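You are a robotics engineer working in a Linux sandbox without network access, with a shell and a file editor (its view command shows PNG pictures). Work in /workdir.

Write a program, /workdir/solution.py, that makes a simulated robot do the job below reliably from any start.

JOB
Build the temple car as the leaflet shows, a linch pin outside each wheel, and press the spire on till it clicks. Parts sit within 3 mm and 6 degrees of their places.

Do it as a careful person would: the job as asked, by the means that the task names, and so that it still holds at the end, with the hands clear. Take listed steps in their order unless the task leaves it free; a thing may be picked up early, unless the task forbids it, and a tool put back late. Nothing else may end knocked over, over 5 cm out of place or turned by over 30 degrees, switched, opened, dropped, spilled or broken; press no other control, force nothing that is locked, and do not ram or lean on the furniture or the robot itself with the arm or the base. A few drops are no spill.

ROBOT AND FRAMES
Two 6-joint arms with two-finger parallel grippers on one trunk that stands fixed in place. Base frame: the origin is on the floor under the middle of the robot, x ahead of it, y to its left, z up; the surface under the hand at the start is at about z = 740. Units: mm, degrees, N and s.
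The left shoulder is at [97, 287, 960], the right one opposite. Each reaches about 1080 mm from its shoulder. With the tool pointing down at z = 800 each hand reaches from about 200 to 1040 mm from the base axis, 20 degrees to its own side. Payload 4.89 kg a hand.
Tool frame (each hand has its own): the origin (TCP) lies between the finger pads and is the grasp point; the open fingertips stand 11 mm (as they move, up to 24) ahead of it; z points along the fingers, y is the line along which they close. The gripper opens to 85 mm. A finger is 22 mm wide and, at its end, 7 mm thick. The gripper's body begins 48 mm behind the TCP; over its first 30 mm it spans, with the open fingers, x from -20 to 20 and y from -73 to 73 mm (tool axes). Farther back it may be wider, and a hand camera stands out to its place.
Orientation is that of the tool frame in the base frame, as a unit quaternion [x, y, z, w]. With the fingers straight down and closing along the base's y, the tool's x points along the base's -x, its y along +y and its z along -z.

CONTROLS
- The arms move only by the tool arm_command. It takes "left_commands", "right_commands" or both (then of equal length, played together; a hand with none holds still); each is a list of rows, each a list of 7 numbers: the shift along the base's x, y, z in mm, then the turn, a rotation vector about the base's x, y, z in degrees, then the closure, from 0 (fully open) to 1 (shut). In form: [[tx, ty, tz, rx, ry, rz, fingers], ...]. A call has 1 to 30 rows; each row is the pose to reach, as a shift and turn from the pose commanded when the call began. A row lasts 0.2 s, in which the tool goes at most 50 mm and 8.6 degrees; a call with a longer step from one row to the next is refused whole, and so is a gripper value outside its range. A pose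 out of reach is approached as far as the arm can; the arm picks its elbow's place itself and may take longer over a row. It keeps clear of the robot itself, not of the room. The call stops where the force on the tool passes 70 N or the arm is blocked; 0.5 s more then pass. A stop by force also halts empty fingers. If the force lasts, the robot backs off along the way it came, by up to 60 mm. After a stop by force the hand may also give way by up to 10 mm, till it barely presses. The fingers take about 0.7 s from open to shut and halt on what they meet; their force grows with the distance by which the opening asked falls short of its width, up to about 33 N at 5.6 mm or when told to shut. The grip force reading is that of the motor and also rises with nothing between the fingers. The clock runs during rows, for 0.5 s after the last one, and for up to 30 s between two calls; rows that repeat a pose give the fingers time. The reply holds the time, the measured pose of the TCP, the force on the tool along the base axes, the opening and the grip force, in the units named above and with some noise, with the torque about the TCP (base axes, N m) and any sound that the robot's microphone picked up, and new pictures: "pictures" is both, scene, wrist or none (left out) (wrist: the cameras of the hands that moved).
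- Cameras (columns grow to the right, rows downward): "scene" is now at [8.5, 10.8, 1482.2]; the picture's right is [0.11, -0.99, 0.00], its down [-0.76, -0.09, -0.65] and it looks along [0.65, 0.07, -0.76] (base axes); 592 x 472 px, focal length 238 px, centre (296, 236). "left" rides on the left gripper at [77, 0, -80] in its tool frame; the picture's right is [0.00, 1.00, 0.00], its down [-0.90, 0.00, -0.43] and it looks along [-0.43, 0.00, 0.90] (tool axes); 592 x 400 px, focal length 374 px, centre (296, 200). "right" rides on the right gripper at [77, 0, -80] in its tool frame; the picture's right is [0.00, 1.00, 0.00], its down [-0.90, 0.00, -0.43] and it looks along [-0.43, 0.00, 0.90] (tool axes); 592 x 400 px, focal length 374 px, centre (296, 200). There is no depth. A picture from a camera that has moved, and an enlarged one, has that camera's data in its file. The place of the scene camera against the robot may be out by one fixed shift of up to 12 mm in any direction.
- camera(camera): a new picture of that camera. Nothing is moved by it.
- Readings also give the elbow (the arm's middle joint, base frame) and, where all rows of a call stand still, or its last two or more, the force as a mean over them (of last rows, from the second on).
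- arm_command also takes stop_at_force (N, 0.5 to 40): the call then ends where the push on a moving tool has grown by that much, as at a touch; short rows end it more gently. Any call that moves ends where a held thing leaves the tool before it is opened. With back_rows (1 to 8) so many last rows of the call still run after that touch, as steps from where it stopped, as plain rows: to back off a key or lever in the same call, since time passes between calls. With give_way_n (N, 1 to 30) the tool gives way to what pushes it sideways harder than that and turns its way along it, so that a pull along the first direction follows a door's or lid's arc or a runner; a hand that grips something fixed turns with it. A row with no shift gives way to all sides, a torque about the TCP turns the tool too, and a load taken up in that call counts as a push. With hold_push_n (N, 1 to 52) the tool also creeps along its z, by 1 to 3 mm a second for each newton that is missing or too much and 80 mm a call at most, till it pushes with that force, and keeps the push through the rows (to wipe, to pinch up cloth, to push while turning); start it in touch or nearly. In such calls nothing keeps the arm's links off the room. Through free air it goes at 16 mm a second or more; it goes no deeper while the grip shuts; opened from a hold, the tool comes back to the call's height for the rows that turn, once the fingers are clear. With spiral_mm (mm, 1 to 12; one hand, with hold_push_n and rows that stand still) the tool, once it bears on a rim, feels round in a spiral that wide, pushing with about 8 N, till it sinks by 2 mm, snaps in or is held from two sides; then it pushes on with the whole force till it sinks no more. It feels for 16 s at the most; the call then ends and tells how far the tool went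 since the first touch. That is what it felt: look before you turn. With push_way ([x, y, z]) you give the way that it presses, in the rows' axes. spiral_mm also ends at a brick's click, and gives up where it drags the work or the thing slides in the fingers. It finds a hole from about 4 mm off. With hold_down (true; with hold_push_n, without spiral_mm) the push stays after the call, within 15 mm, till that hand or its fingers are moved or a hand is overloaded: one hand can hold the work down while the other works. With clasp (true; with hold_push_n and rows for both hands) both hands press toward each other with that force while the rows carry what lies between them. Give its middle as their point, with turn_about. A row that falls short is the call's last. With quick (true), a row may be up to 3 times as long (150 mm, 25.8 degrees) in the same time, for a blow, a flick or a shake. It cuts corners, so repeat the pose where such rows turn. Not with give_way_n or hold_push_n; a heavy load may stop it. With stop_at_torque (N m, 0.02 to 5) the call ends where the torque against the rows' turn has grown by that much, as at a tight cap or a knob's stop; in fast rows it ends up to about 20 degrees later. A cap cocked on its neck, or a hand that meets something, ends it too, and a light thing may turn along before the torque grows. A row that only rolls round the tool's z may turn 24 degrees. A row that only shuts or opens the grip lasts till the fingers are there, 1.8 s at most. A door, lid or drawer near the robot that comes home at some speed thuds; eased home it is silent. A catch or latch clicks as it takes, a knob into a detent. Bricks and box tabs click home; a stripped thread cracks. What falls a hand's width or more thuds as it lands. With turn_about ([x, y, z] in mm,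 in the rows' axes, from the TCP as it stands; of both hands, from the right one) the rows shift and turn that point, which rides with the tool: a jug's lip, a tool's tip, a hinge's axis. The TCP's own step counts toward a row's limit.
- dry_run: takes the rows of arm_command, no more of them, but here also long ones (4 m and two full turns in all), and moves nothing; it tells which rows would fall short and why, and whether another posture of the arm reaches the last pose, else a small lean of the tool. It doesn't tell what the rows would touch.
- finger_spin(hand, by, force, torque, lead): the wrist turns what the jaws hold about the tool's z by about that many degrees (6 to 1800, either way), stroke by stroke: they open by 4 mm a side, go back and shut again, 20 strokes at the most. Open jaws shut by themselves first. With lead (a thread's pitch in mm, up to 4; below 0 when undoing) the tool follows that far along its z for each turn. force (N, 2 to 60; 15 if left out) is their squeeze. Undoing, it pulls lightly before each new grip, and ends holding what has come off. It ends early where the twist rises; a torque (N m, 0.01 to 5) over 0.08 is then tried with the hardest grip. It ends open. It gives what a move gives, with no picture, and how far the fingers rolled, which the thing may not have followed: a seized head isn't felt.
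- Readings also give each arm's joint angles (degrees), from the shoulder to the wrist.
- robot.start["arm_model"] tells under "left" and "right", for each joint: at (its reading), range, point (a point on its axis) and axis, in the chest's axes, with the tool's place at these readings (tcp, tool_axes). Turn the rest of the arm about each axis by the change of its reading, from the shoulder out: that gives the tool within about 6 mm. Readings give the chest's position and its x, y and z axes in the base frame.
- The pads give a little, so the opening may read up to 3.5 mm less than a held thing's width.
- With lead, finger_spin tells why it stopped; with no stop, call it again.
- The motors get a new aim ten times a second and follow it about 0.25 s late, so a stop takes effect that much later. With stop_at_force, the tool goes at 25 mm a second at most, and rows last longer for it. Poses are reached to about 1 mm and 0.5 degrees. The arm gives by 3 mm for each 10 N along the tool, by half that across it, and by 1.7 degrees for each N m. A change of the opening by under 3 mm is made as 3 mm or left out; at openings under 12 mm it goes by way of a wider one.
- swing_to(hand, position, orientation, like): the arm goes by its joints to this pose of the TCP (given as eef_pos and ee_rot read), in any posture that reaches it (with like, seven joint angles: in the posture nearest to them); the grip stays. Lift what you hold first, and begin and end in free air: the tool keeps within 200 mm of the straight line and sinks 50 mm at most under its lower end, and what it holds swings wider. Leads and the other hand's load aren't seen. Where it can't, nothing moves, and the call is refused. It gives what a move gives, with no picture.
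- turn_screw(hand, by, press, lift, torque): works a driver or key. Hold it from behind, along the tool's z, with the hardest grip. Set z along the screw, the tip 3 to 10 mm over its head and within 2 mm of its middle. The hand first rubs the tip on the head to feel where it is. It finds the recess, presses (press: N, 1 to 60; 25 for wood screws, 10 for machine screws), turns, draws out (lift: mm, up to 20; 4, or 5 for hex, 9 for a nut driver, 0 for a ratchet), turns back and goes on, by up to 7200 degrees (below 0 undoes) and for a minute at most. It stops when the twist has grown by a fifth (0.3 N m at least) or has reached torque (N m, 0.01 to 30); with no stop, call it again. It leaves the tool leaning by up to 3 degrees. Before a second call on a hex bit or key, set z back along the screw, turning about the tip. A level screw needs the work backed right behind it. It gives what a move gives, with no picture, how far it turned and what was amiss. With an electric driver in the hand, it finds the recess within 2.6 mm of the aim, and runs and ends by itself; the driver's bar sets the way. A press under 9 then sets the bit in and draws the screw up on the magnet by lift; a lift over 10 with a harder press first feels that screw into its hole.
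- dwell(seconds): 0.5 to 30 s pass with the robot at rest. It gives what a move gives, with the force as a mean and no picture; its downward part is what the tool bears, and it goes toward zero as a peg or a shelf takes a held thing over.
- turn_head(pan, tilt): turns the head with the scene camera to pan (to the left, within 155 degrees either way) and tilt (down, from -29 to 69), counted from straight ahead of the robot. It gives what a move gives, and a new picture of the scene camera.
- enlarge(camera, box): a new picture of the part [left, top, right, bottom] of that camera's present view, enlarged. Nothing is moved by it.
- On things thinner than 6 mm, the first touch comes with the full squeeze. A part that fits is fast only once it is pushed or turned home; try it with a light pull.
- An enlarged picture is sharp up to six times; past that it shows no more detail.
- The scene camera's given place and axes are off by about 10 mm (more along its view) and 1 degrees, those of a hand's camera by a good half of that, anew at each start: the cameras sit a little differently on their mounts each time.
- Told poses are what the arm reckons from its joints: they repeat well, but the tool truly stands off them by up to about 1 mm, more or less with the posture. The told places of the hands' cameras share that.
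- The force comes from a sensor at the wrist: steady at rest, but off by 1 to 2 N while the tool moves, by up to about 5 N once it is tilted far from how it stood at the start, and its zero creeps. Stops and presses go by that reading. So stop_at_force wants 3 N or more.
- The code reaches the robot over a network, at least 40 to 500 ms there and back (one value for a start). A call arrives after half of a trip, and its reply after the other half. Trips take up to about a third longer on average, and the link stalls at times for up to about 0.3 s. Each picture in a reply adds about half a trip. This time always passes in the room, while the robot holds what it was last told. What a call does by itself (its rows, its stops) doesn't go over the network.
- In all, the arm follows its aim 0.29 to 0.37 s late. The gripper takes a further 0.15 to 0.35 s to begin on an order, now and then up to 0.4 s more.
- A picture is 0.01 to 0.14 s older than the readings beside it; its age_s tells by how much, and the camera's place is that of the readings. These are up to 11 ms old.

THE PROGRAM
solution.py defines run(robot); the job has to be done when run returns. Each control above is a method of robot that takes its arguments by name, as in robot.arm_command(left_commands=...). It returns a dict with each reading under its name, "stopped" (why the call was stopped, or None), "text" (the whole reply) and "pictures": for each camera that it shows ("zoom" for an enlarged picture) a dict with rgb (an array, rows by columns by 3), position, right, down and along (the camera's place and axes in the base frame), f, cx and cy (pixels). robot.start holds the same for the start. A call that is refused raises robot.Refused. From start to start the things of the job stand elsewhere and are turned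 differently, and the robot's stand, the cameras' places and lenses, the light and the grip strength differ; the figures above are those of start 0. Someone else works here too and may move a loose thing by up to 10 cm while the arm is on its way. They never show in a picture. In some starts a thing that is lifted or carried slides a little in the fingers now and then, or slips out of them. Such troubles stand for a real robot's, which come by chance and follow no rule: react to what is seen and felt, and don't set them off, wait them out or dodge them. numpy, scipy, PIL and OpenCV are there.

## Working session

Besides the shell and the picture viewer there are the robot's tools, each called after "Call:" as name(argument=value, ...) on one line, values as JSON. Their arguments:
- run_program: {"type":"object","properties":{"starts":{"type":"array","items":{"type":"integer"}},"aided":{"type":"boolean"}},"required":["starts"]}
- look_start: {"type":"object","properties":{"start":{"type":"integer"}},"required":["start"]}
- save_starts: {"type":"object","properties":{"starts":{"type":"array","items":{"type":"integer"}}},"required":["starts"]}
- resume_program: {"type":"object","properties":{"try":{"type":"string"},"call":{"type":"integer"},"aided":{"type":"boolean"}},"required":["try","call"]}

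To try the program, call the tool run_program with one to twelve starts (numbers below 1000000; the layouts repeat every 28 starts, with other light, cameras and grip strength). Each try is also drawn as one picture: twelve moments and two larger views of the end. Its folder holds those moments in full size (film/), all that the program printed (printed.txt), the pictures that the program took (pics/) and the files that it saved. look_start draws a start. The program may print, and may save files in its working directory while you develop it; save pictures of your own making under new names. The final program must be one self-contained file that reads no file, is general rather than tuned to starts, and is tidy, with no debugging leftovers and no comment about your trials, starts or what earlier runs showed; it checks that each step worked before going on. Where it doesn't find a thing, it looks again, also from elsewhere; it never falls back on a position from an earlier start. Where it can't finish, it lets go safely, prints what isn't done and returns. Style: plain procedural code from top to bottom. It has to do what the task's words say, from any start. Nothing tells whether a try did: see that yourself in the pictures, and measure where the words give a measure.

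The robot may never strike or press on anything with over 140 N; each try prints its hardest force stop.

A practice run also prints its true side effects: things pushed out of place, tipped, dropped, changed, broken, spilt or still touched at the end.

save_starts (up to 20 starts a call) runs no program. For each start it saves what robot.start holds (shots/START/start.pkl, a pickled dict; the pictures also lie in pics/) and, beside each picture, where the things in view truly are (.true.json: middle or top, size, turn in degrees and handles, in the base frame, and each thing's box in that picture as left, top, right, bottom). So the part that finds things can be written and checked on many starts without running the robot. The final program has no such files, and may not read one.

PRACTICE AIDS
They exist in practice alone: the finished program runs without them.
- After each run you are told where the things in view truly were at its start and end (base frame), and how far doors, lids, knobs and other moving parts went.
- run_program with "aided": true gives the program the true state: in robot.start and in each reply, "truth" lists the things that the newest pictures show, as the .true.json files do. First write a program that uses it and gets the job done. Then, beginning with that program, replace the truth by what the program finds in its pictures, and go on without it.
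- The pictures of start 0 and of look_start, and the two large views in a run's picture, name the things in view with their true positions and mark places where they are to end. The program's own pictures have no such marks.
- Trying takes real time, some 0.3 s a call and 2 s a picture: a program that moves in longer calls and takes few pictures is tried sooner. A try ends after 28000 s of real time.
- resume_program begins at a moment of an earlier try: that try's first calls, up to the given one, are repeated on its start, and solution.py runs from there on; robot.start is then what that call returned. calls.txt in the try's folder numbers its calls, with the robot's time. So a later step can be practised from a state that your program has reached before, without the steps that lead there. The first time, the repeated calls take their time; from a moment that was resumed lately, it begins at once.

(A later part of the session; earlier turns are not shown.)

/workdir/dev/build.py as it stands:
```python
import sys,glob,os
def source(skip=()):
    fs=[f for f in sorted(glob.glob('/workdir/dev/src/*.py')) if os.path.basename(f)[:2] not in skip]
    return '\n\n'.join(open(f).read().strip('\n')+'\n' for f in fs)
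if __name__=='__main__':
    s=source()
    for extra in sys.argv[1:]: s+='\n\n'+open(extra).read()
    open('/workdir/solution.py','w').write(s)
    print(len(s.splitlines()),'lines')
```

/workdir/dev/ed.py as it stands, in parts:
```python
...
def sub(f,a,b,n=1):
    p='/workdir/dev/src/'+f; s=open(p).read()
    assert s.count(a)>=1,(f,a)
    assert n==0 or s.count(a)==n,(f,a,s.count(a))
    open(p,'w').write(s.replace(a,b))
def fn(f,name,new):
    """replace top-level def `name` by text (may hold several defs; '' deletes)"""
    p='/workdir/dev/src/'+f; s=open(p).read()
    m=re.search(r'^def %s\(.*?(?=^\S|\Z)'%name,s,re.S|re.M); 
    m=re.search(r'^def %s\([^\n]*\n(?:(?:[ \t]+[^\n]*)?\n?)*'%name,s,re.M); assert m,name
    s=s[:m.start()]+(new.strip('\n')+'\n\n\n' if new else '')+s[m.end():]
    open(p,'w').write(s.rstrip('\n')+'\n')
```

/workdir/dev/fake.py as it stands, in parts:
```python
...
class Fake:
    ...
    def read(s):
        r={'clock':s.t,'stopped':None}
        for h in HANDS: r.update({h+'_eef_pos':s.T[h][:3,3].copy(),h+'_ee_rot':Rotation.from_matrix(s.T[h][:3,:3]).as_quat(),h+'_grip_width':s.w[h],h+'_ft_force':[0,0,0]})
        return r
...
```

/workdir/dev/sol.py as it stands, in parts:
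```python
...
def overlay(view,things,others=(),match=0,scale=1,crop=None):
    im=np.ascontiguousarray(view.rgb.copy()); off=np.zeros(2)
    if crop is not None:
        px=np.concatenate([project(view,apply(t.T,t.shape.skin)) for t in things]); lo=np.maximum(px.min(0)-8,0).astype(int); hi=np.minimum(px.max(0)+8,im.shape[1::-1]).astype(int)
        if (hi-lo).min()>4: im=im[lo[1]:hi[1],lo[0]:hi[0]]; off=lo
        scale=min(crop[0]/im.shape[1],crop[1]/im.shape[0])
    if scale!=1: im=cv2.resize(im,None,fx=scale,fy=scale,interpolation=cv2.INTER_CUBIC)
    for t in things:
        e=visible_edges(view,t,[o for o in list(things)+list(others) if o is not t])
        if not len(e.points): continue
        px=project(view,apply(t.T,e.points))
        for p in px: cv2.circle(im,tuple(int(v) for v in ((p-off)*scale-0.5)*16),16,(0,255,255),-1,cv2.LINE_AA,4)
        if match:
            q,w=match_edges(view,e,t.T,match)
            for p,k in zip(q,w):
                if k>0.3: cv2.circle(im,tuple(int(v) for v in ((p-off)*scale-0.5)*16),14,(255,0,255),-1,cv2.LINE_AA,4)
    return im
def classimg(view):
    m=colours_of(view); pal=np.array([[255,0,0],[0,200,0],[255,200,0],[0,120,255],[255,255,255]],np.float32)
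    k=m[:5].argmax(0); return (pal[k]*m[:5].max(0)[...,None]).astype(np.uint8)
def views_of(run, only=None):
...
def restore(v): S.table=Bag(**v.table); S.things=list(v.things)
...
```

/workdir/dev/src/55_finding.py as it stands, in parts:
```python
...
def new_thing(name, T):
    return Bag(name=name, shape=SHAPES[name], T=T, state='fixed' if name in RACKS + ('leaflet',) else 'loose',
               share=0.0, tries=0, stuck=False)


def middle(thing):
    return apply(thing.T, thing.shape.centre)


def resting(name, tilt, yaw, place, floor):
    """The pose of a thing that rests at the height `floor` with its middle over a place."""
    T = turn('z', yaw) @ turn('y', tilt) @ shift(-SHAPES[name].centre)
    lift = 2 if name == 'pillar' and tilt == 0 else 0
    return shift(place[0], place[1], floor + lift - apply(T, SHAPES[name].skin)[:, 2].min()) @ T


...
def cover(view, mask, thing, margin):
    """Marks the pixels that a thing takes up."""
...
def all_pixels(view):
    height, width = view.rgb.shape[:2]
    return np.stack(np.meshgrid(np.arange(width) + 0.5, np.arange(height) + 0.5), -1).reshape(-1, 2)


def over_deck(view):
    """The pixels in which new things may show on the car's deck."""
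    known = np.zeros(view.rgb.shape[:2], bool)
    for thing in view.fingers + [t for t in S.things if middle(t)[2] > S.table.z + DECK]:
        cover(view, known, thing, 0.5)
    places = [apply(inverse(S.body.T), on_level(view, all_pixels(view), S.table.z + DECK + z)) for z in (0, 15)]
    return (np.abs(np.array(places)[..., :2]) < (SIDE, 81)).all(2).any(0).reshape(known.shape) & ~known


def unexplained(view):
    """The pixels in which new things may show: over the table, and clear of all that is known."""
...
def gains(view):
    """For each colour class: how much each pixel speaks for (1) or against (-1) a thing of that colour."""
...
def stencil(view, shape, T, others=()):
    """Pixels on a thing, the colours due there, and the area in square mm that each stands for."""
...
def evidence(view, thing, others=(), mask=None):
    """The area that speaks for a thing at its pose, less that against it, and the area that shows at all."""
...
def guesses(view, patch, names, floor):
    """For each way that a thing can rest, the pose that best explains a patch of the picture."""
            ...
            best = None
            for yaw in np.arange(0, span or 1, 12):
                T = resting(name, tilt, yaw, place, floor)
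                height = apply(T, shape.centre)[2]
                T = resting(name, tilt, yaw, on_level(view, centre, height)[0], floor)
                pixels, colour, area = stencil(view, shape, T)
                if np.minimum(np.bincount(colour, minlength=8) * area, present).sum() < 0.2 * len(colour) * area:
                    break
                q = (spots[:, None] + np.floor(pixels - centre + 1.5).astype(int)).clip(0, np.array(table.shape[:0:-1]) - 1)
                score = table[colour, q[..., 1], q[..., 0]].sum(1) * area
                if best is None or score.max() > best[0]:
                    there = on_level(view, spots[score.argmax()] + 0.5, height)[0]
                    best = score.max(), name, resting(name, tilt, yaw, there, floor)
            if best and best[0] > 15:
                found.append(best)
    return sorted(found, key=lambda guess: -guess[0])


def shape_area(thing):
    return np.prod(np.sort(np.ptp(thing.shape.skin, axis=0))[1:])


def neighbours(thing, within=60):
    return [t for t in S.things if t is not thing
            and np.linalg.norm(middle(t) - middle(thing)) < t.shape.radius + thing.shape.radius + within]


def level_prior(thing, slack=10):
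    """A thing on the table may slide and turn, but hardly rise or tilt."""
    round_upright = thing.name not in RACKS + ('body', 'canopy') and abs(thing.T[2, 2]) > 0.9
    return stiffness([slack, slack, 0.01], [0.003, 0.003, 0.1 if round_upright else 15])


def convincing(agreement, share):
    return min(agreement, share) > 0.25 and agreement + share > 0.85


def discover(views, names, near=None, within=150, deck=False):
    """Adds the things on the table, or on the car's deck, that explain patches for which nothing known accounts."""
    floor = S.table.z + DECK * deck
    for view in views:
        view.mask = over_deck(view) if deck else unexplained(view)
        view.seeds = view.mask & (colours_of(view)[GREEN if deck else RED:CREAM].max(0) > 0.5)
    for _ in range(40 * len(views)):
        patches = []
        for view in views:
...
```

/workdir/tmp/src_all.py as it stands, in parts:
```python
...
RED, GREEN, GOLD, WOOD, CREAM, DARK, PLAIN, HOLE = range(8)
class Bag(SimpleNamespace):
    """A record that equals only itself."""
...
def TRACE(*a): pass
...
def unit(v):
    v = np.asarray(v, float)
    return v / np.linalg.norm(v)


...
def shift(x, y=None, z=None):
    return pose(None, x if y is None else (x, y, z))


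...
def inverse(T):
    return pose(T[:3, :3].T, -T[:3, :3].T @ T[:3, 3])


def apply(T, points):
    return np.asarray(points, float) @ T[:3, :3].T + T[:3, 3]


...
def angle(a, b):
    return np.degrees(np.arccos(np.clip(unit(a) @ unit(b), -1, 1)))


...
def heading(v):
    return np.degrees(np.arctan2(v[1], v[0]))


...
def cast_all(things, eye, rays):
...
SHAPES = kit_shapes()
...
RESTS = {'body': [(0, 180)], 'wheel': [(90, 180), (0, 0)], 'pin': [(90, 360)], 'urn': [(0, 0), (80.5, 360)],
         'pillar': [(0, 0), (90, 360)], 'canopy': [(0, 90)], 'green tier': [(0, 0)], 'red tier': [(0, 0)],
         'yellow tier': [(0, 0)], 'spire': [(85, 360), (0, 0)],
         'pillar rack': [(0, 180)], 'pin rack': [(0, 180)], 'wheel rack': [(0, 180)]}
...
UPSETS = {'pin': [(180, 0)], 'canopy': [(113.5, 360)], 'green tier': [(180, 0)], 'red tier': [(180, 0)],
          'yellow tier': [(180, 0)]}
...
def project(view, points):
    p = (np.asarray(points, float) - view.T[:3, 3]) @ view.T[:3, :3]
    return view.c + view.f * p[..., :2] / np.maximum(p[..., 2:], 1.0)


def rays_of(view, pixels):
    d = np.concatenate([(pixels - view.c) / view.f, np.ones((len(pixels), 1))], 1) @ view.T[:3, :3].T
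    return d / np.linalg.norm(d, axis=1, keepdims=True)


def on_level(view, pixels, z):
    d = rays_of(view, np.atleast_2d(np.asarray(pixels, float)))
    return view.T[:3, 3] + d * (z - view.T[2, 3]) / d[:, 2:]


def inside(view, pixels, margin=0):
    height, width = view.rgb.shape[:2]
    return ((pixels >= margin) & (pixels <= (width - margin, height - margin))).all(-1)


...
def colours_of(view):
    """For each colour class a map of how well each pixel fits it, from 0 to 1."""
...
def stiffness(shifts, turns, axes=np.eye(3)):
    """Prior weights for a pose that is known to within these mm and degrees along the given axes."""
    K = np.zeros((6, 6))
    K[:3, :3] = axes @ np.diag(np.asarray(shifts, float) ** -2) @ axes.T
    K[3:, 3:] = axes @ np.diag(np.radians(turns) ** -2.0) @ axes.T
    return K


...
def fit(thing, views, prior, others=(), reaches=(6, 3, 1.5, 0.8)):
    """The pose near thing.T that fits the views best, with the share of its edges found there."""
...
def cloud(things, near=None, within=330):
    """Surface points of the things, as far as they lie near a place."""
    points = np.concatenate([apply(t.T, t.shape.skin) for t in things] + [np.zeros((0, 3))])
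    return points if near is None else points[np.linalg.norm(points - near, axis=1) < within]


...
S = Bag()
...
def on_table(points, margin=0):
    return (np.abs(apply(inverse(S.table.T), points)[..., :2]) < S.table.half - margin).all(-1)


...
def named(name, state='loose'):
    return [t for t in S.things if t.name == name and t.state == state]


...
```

```bash
cd /workdir/dev; cp -r src ../tmp/src_018; cat ed.py; cat > /tmp/a.py <<'E'
from ed import *
F='55_finding.py'
fn(F,'on_deck','''def footing(thing):
    """The height of what a thing rests on: the table, or something that stands on it."""
    lowest = cloud([thing])[:, 2].min()
    return lowest + 0.5 if lowest > S.table.z + 4 else S.table.z
''')
fn(F,'over_deck','''def miscoloured(view):
    """The pixels on known things, and just around them, that do not have the colour of those things."""
    maps = colours_of(view)
    height, width = maps.shape[1:]
    things = [t for t in S.things if t.name != 'leaflet']
    pixels = all_pixels(view).reshape(height, width, 2)[::2, ::2]
    due = cast_all(things, view.T[:3, 3], rays_of(view, pixels.reshape(-1, 2)))[1].reshape(pixels.shape[:2])
    due = cv2.resize(due.astype(np.uint8), (width, height), interpolation=cv2.INTER_NEAREST)
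    size = 2 * round(2.5 * view.f / (view.T[2, 3] - S.table.z)) + 1
    on_things, on_fingers = np.zeros((2, height, width), bool)
    for thing in things:
        cover(view, on_things, thing, 0.5)
    cover(view, on_fingers, view.fingers[0], 2)
    for colour, alike in ((RED, [RED]), (GREEN, [GREEN, DARK]), (GOLD, [GOLD, WOOD]), (WOOD, [WOOD, GOLD, CREAM]),
                          (CREAM, [CREAM, WOOD]), (DARK, [DARK, RED]), (HOLE, [DARK, RED, GOLD])):
        near = cv2.dilate((due == colour).astype(np.uint8), np.ones((size, size), np.uint8)) > 0
        on_things &= ~(near & (maps[alike].max(0) > 0.3))
    return on_things & ~on_fingers
''')
fn(F,'guesses','''def guesses(view, patch, postures, floor):
    """For each posture (name, tilt, range of turns), the pose that best explains a patch of the picture."""
    v, u = np.nonzero(patch)
    centre = np.array([u.mean(), v.mean()]) + 0.5
    place = on_level(view, centre, floor + 20)[0]
    scale = view.f / np.linalg.norm(place - view.T[:3, 3])
    present = colours_of(view)[:, v, u].sum(1) / scale ** 2
    table = np.pad(gains(view) * view.mask, ((0, 0), (1, 1), (1, 1)))
    limits = np.array(table.shape[:0:-1]) - 1
    closeness = cv2.distanceTransform((~patch).astype(np.uint8), cv2.DIST_L2, 3)
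    found = []
    for name, tilt, span in postures:
        shape, best = SHAPES[name], None
        step = max(1, round(scale * max(1.5, shape.radius / 14)))
        spots = np.argwhere(closeness[::step, ::step] < 0.45 * shape.radius * scale)[:, ::-1] * step
        for yaw in np.arange(0, span or 1, 12):
            height = apply(resting(name, tilt, yaw, place, floor), shape.centre)[2]
            T = resting(name, tilt, yaw, on_level(view, centre, height)[0], floor)
            pixels, colour, area = stencil(view, shape, T)
            if np.minimum(np.bincount(colour, minlength=8) * area, present).sum() < 0.2 * len(colour) * area:
                continue
            q = (spots[:, None] + np.floor(pixels - centre + 1.5).astype(int)).clip(0, limits)
            score = table[colour, q[..., 1], q[..., 0]].sum(1) * area
            if best is None or score.max() > best[0]:
                there = on_level(view, spots[score.argmax()] + 0.5, height)[0]
                best = score.max(), name, resting(name, tilt, yaw, there, floor)
        if best and best[0] > 15:
            found.append(best)
    return sorted(found, key=lambda guess: -guess[0])
''')
sub(F,'''                continue
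            q = (spots''','''                break
            q = (spots''')
fn(F,'discover','''def patches_in(views, near, within):
    """The patches of seed pixels that lie near a place, the largest first."""
    patches = []
    for view in views:
        count, labels, stats, centres = cv2.connectedComponentsWithStats(view.seeds.astype(np.uint8))
        places = on_level(view, centres, S.table.z + 10)
        areas = stats[:, 4] * (np.linalg.norm(places - view.T[:3, 3], axis=1) / view.f) ** 2
        patches += [Bag(area=areas[k], view=view, labels=labels, label=k, centre=centres[k:k + 1], place=places[k])
                    for k in range(1, count)
                    if areas[k] > 60 and (near is None or np.linalg.norm((places[k] - near)[:2]) < within)]
    return sorted(patches, key=lambda patch: -patch.area)


def discover(views, names, near=None, within=150):
    """Adds the things on the table that explain patches for which nothing known accounts."""
    postures = [(name, *rest) for name in names for rest in RESTS[name] + UPSETS.get(name, [])]
    for view in views:
        view.mask = unexplained(view)
        view.seeds = view.mask & (colours_of(view)[RED:CREAM].max(0) > 0.5)
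    for _ in range(40 * len(views)):
        patch = next(iter(patches_in(views, near, within)), None)
        if patch is None:
            return
        rivals = guesses(patch.view, patch.labels == patch.label, postures, S.table.z)[:4]
        winner, most = None, 0
        for score, name, T in rivals:
            if score < 0.5 * rivals[0][0]:
                break
            thing = new_thing(name, T)
            seeing = [v for v in views if evidence(v, thing, mask=v.mask)[1] > 30]
            found = fit(thing, seeing, level_prior(thing), neighbours(thing), (5, 2.5, 1.2))
            thing.T, thing.share = found.T, found.share
            for_it, shown = sum((evidence(v, thing, mask=v.mask) for v in seeing), np.zeros(2))
            TRACE(name, round(T[2, 2], 1), middle(thing).round(), 'score', round(score), 'for', round(for_it), 'of', round(shown), 'share', round(found.share, 2), found.count)
            merit = for_it * (0.5 + found.share)
            if convincing(for_it / max(shown, 0.3 * shape_area(thing)), found.share) and merit > most:
                winner, most = thing, merit
        TRACE('->', winner and winner.name)
        if winner is None:
            patch.view.seeds &= patch.labels != patch.label
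            continue
        S.things.append(winner)
        for view in views:
            known = ~view.mask
            cover(view, known, winner, 0.5)
            view.mask = ~known
            view.seeds &= view.mask


def stray_patches(views, name, near=None, within=150):
    """Patches in the colours of a part, on the table or on known things, for which those do not account."""
    colours = [c for c in np.unique(SHAPES[name].lathes[0].colours) if c < CREAM]
    for view in views:
        view.mask = unexplained(view) | miscoloured(view)
        seeds = view.mask & (colours_of(view)[colours].max(0) > 0.5)
        view.seeds = ndimage.binary_opening(seeds, np.ones((3, 3)))
    return patches_in(views, near, within)


def discover_perched(views, name, near, within=200):
    """Adds a part that lies at any height and tilt, on other things or against them, if several views agree on it."""
    postures = [(name, 0, 0), (name, 180, 0)] + [(name, tilt, 360) for tilt in (25, 50, 72, 90, 108, 130, 155)]
    for patch in stray_patches(views, name, near, within)[:8]:
        eye, ray = patch.view.T[:3, 3], rays_of(patch.view, patch.centre)
        floor = max(S.table.z, eye[2] + ray[0, 2] * cast_all(S.things, eye, ray)[0][0])
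        trials = []
        for _, _, T in guesses(patch.view, patch.labels == patch.label, postures, floor):
            thing = new_thing(name, T)
            way, others = unit(eye - middle(thing)), neighbours(thing, 120)
            lowest = (S.table.z - floor) / way[2]
            for far in np.arange(max(lowest, -45), 46, 5):
                trial = new_thing(name, shift(far * way) @ T)
                trials.append((sum(evidence(v, trial, others, v.mask)[0] for v in views), trial, others))
        best = None
        for _, trial, others in sorted(trials, key=lambda trial: -trial[0])[:4]:
            found = fit(trial, views, stiffness([5, 5, 5], [12, 12, 12]), others, (5, 2.5, 1.2, 0.8))
            seen = np.array([evidence(v, found, others, v.mask) for v in views])
            agreement = seen[:, 0].sum() / max(seen[:, 1].sum(), 1)
            TRACE('perched', name, middle(found).round(), 'tilt', angle(found.T[:3, 2], Z), 'share', found.share, found.count, 'agree', agreement, seen[:, 0].round())
            if found.share > 0.55 and agreement > 0.45 and (seen[:, 0] > 0.12 * shape_area(trial)).sum() > 1 \\
                    and cloud([found])[:, 2].min() > S.table.z - 2 and (best is None or found.share > best.share):
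                best = trial
                best.T, best.share = found.T, found.share
        if best:
            S.things.append(best)
            return
''')
E
python3 - < /tmp/a.py; cat > /tmp/a.py <<'E'
from sol import *
import sol, time
np.set_printoptions(precision=2, suppress=True)
def T(*a): print(*[round(x,2) if isinstance(x,float) else x for x in a])
sol.TRACE=T
vs=views_of('018_start41',[81,82,92,94,100,101])
restore(vs[101]); S.body=named('body','base')[0]
ims=[]
for idx in ([81,82,92],[82,92,94]):
    t=time.time(); V=[vs[i] for i in idx]
    P=stray_patches(V,'pin'); print([(round(p.area),p.place.round()) for p in P], time.time()-t)
    n=len(S.things); discover_perched(V,'pin',np.array([520,-280,750]),300); print(time.time()-t, len(S.things)-n); del S.things[n:]
for i in (81,92,100):
    v=vs[i]; stray_patches([v],'wheel'); im=v.rgb.copy(); im[~v.mask]//=3; im[v.seeds]=(255,0,255); ims.append(im)
cv2.imwrite('/workdir/tmp/v.png',np.concatenate(ims,1)[...,::-1])
E
export OMP_NUM_THREADS=1; python3 - < /tmp/a.py
```

```text
import re,sys
def sub(f,a,b,n=1):
    p='/workdir/dev/src/'+f; s=open(p).read()
    assert s.count(a)>=1,(f,a)
    assert n==0 or s.count(a)==n,(f,a,s.count(a))
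    open(p,'w').write(s.replace(a,b))
def fn(f,name,new):
    """replace top-level def `name` by text (may hold several defs; '' deletes)"""
    p='/workdir/dev/src/'+f; s=open(p).read()
    m=re.search(r'^def %s\(.*?(?=^\S|\Z)'%name,s,re.S|re.M); 
    m=re.search(r'^def %s\([^\n]*\n(?:(?:[ \t]+[^\n]*)?\n?)*'%name,s,re.M); assert m,name
    s=s[:m.start()]+(new.strip('\n')+'\n\n\n' if new else '')+s[m.end():]
    open(p,'w').write(s.rstrip('\n')+'\n')
[(2723, array([ 419., -371.,  750.])), (87, array([ 471., -313.,  750.])), (62, array([ 477., -280.,  750.]))] 0.6403646469116211
perched pin [ 413. -341.  743.] tilt 79.52 share 0.12 266 agree 0.18 [ 0.  1. 66.]
perched pin [ 413. -341.  745.] tilt 74.87 share 0.11 266 agree 0.17 [ 1.  1. 63.]
perched pin [ 414. -341.  746.] tilt 72.64 share 0.1 272 agree 0.17 [ 0.  2. 59.]
perched pin [ 414. -341.  747.] tilt 69.81 share 0.09 276 agree 0.15 [ 0. -0. 55.]
perched pin [ 479. -282.  785.] tilt 147.16 share 0.32 248 agree 0.28 [74.  7. 15.]
perched pin [ 482. -277.  797.] tilt 154.2 share 0.25 241 agree 0.22 [48.  5.  6.]
perched pin [ 478. -287.  776.] tilt 123.47 share 0.26 266 agree 0.19 [88. -2. -3.]
perched pin [ 479. -284.  786.] tilt 135.66 share 0.23 291 agree 0.21 [77.  7.  2.]
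perched pin [ 483. -271.  781.] tilt 5.52 share 0.23 91 agree 0.53 [56.  3.  1.]
perched pin [ 482. -278.  759.] tilt 23.1 share 0.26 116 agree 0.52 [58.  4.  2.]
perched pin [ 482. -277.  761.] tilt 21.99 share 0.27 113 agree 0.52 [55.  4.  2.]
perched pin [ 482. -277.  760.] tilt 21.5 share 0.27 121 agree 0.48 [50.  4.  2.]
4.116289854049683 0
[(2723, array([ 419., -371.,  750.]))] 0.5150175094604492
perched pin [ 412. -341.  744.] tilt 81.3 share 0.13 168 agree 0.18 [ 1. 69.  0.]
perched pin [ 413. -341.  746.] tilt 77.57 share 0.11 176 agree 0.18 [ 1. 66.  0.]
perched pin [ 413. -340.  748.] tilt 73.84 share 0.11 175 agree 0.18 [ 1. 65.  0.]
perched pin [ 414. -340.  749.] tilt 72.56 share 0.11 182 agree 0.15 [ 1. 55.  0.]
2.9437355995178223 0
```

View /workdir/tmp/v.png

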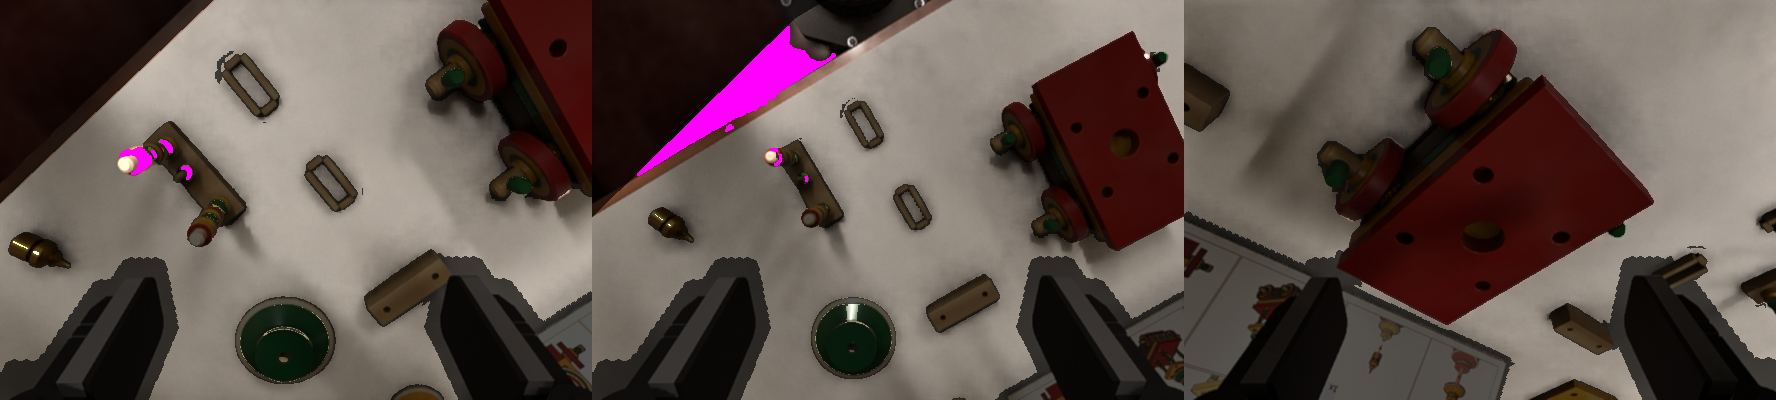

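```bash
cd /workdir/dev; cat > /tmp/a.py <<'E'
from sol import *
vs=views_of('018_start41',[81,82,92,94,100,101])
restore(vs[81]); S.body=named('body','base')[0]
S.things=[t for t in S.things if t.state!='held']
rows=[]
for i in (81,82,92):
    v=vs[i]; stray_patches([v],'pin'); c=project(v,[510,-280,760]).astype(int); r=28
    m=colours_of(v)
    a=v.rgb.copy(); b=classimg(v); d=v.rgb.copy(); d[~v.mask]//=3; d[v.seeds]=(255,0,255); e=np.dstack([m[DARK],m[GREEN],m[PLAIN]])*255
    rows.append(np.concatenate([cv2.resize(x[c[1]-r:c[1]+r,c[0]-r:c[0]+r].astype(np.uint8),None,fx=4,fy=4,interpolation=cv2.INTER_NEAREST) for x in (a,b,d,e)],1))
cv2.imwrite('/workdir/tmp/v.png',np.concatenate(rows,0)[...,::-1])
E
export OMP_NUM_THREADS=1; python3 - < /tmp/a.py; grep -A26 ' survey' ../runs/018_start41/log.txt | grep -c pillar' \['; grep -c ' survey' ../runs/018_start41/log.txt;  grep -E 'c246 v98 (pillar|->|pin|wheel|urn|spire)|c238 v98' ../runs/018_start41/log.txt | sed -e 's/  */ /g' | grep -A6 -B2 'pillar 1.0 .* -2[78]' | head -30
```

```text
31
10
```

View /workdir/tmp/v.png

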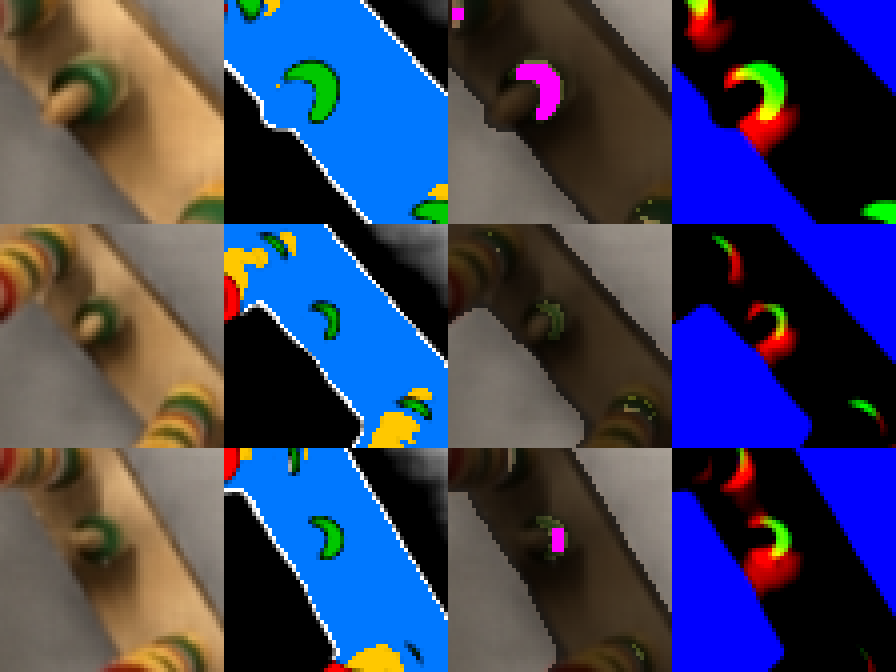

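```bash
cd /workdir/dev; cat > /tmp/a.py <<'E'
import re,glob,collections
for f in sorted(glob.glob('/workdir/runs/018_*/log.txt')):
    L=open(f).read().split('\n'); out=[]
    for i,l in enumerate(L):
        if l.rstrip().endswith(' survey'):
            c=collections.Counter(); j=i+1
            while j<len(L) and re.match(r'  [a-z]',L[j]): c[L[j].split('[')[0].strip()]+=1; j+=1
            due={'wheel':4,'pin':4,'pillar':4,'urn':1,'spire':1,'canopy':1,'green tier':1,'red tier':1,'yellow tier':1,'pin rack':2,'pillar rack':2,'wheel rack':4,'body':1,'leaflet':1}
            out.append({k:c[k]-n for k,n in due.items() if c[k]!=n})
    print(f.split('/')[-2],out)
E
python3 - < /tmp/a.py; grep -E ' v98 ' ../runs/018_start41/log.txt | sed -e 's/  */ /g' | grep -E '\[ ?4[678][0-9]\. -2[6-9]' | head
```

```text
018_start28 [{}]
018_start29 [{}]
018_start30 [{'pillar rack': 8}]
018_start31 [{}]
018_start32 [{'pillar rack': 1, 'wheel rack': 4}]
018_start33 [{}]
018_start34 [{}]
018_start35 [{}]
018_start38 [{'spire': 1}]
018_start39 [{}]
018_start40 [{'pillar rack': 3}]
018_start41 [{}, {'pin': -1}, {'pin': -1, 'pillar': -1}, {'pin': -1}, {'pin': -1}, {'pin': -1, 'pillar': -1}, {'pin': -1}, {'pin': -1}, {'pin': -1, 'pillar': -1}, {'pin': -1}]
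```

```bash
cd /workdir/dev; cat > /tmp/a.py <<'E'
from sol import *
np.set_printoptions(precision=0, suppress=True)
ims=[]
for run in ('018_start30','018_start32','018_start40','018_start38'):
    vs=views_of(run,range(14,27)); v=vs[26]; restore(v)
    print(run, S.table.T[:3,3], heading(S.table.T[:3,0]), S.table.half)
    odd=[t for t in S.things if t.state in('fixed','loose') and t.name!='leaflet' and not on_table(middle(t),75)]
    print([(t.name[:7], apply(inverse(S.table.T),middle(t))[:2]) for t in odd])
    sv=[w for w in vs if w and 'survey' in w.caller]
    w=max(sv,key=lambda w:sum(inside(w,project(w,middle(t)),10) for t in odd))
    im=overlay(w,odd)
    pts=apply(S.table.T,[(a*S.table.half[0],b*S.table.half[1],0) for a,b in np.r_[[(s,t) for s in(1,-1) for t in np.linspace(-1,1,200)],[(t,s) for s in(1,-1) for t in np.linspace(-1,1,100)]]])
    for p in project(w,pts): 
        if abs(p).max()<2000: cv2.circle(im,tuple(int(x) for x in p),1,(255,0,255),-1)
    ims.append(im)
cv2.imwrite('/workdir/tmp/v.png',np.concatenate([np.concatenate(ims[:2],1),np.concatenate(ims[2:],1)])[...,::-1])
E
export OMP_NUM_THREADS=1; python3 - < /tmp/a.py
```

```text
018_start30 [956.  -9. 740.] -1.25 [360. 712.]
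[('pillar ', array([295., 610.])), ('pillar ', array([-290., -277.])), ('pillar ', array([297., 514.])), ('pillar ', array([298., 419.])), ('red tie', array([-289.,  409.])), ('pillar ', array([-302.,  283.])), ('pillar ', array([ 312., -285.])), ('wheel', array([-316., -231.])), ('pillar ', array([301., 320.])), ('pillar ', array([ 315., -381.])), ('pillar ', array([ 317., -501.])), ('wheel r', array([-324.,  201.])), ('pillar ', array([303., 233.])), ('wheel r', array([-316., -198.])), ('pillar', array([-332.,  282.])), ('pillar', array([-321., -277.])), ('pin', array([-390.,   43.]))]
018_start32 [848. -26. 740.] -1.25 [348. 700.]
[('pillar ', array([-292.,  251.])), ('red tie', array([-344.,  417.])), ('pillar ', array([-281., -309.])), ('pillar ', array([304., 604.])), ('spire', array([-334., -210.])), ('wheel', array([-321.,  321.])), ('wheel r', array([308., 385.])), ('urn', array([-355.,  -38.])), ('wheel r', array([-306., -229.])), ('wheel r', array([306., 512.])), ('wheel r', array([-315.,  169.])), ('pillar', array([-323.,  250.])), ('wheel r', array([309., 330.])), ('pillar', array([-311., -310.])), ('wheel r', array([307., 447.])), ('pin', array([-302.,  -72.])), ('pin', array([-345.,   28.]))]
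018_start40 [ 841. -124.  740.] 0.25 [356. 716.]
[('red tie', array([-303.,  374.])), ('pillar ', array([-282., -255.])), ('pillar ', array([-135., -677.])), ('wheel r', array([-307., -174.])), ('urn', array([-300.,  -46.])), ('wheel r', array([-304.,  223.])), ('pillar ', array([ -33., -677.])), ('pillar ', array([-222., -676.])), ('pillar', array([-312., -254.])), ('pillar', array([-310.,  304.])), ('pin', array([-302.,  145.]))]
018_start38 [852. -31. 740.] -0.7500000000000001 [352. 712.]
[('pillar ', array([-295.,  257.])), ('pillar ', array([-287., -303.])), ('spire', array([294., 314.])), ('yellow ', array([-307., -442.])), ('wheel', array([-311.,   -3.])), ('wheel r', array([-318.,  175.])), ('wheel r', array([-312., -222.])), ('pillar', array([-325.,  256.])), ('pillar', array([-318., -303.])), ('pin', array([-322.,  -49.]))]
```

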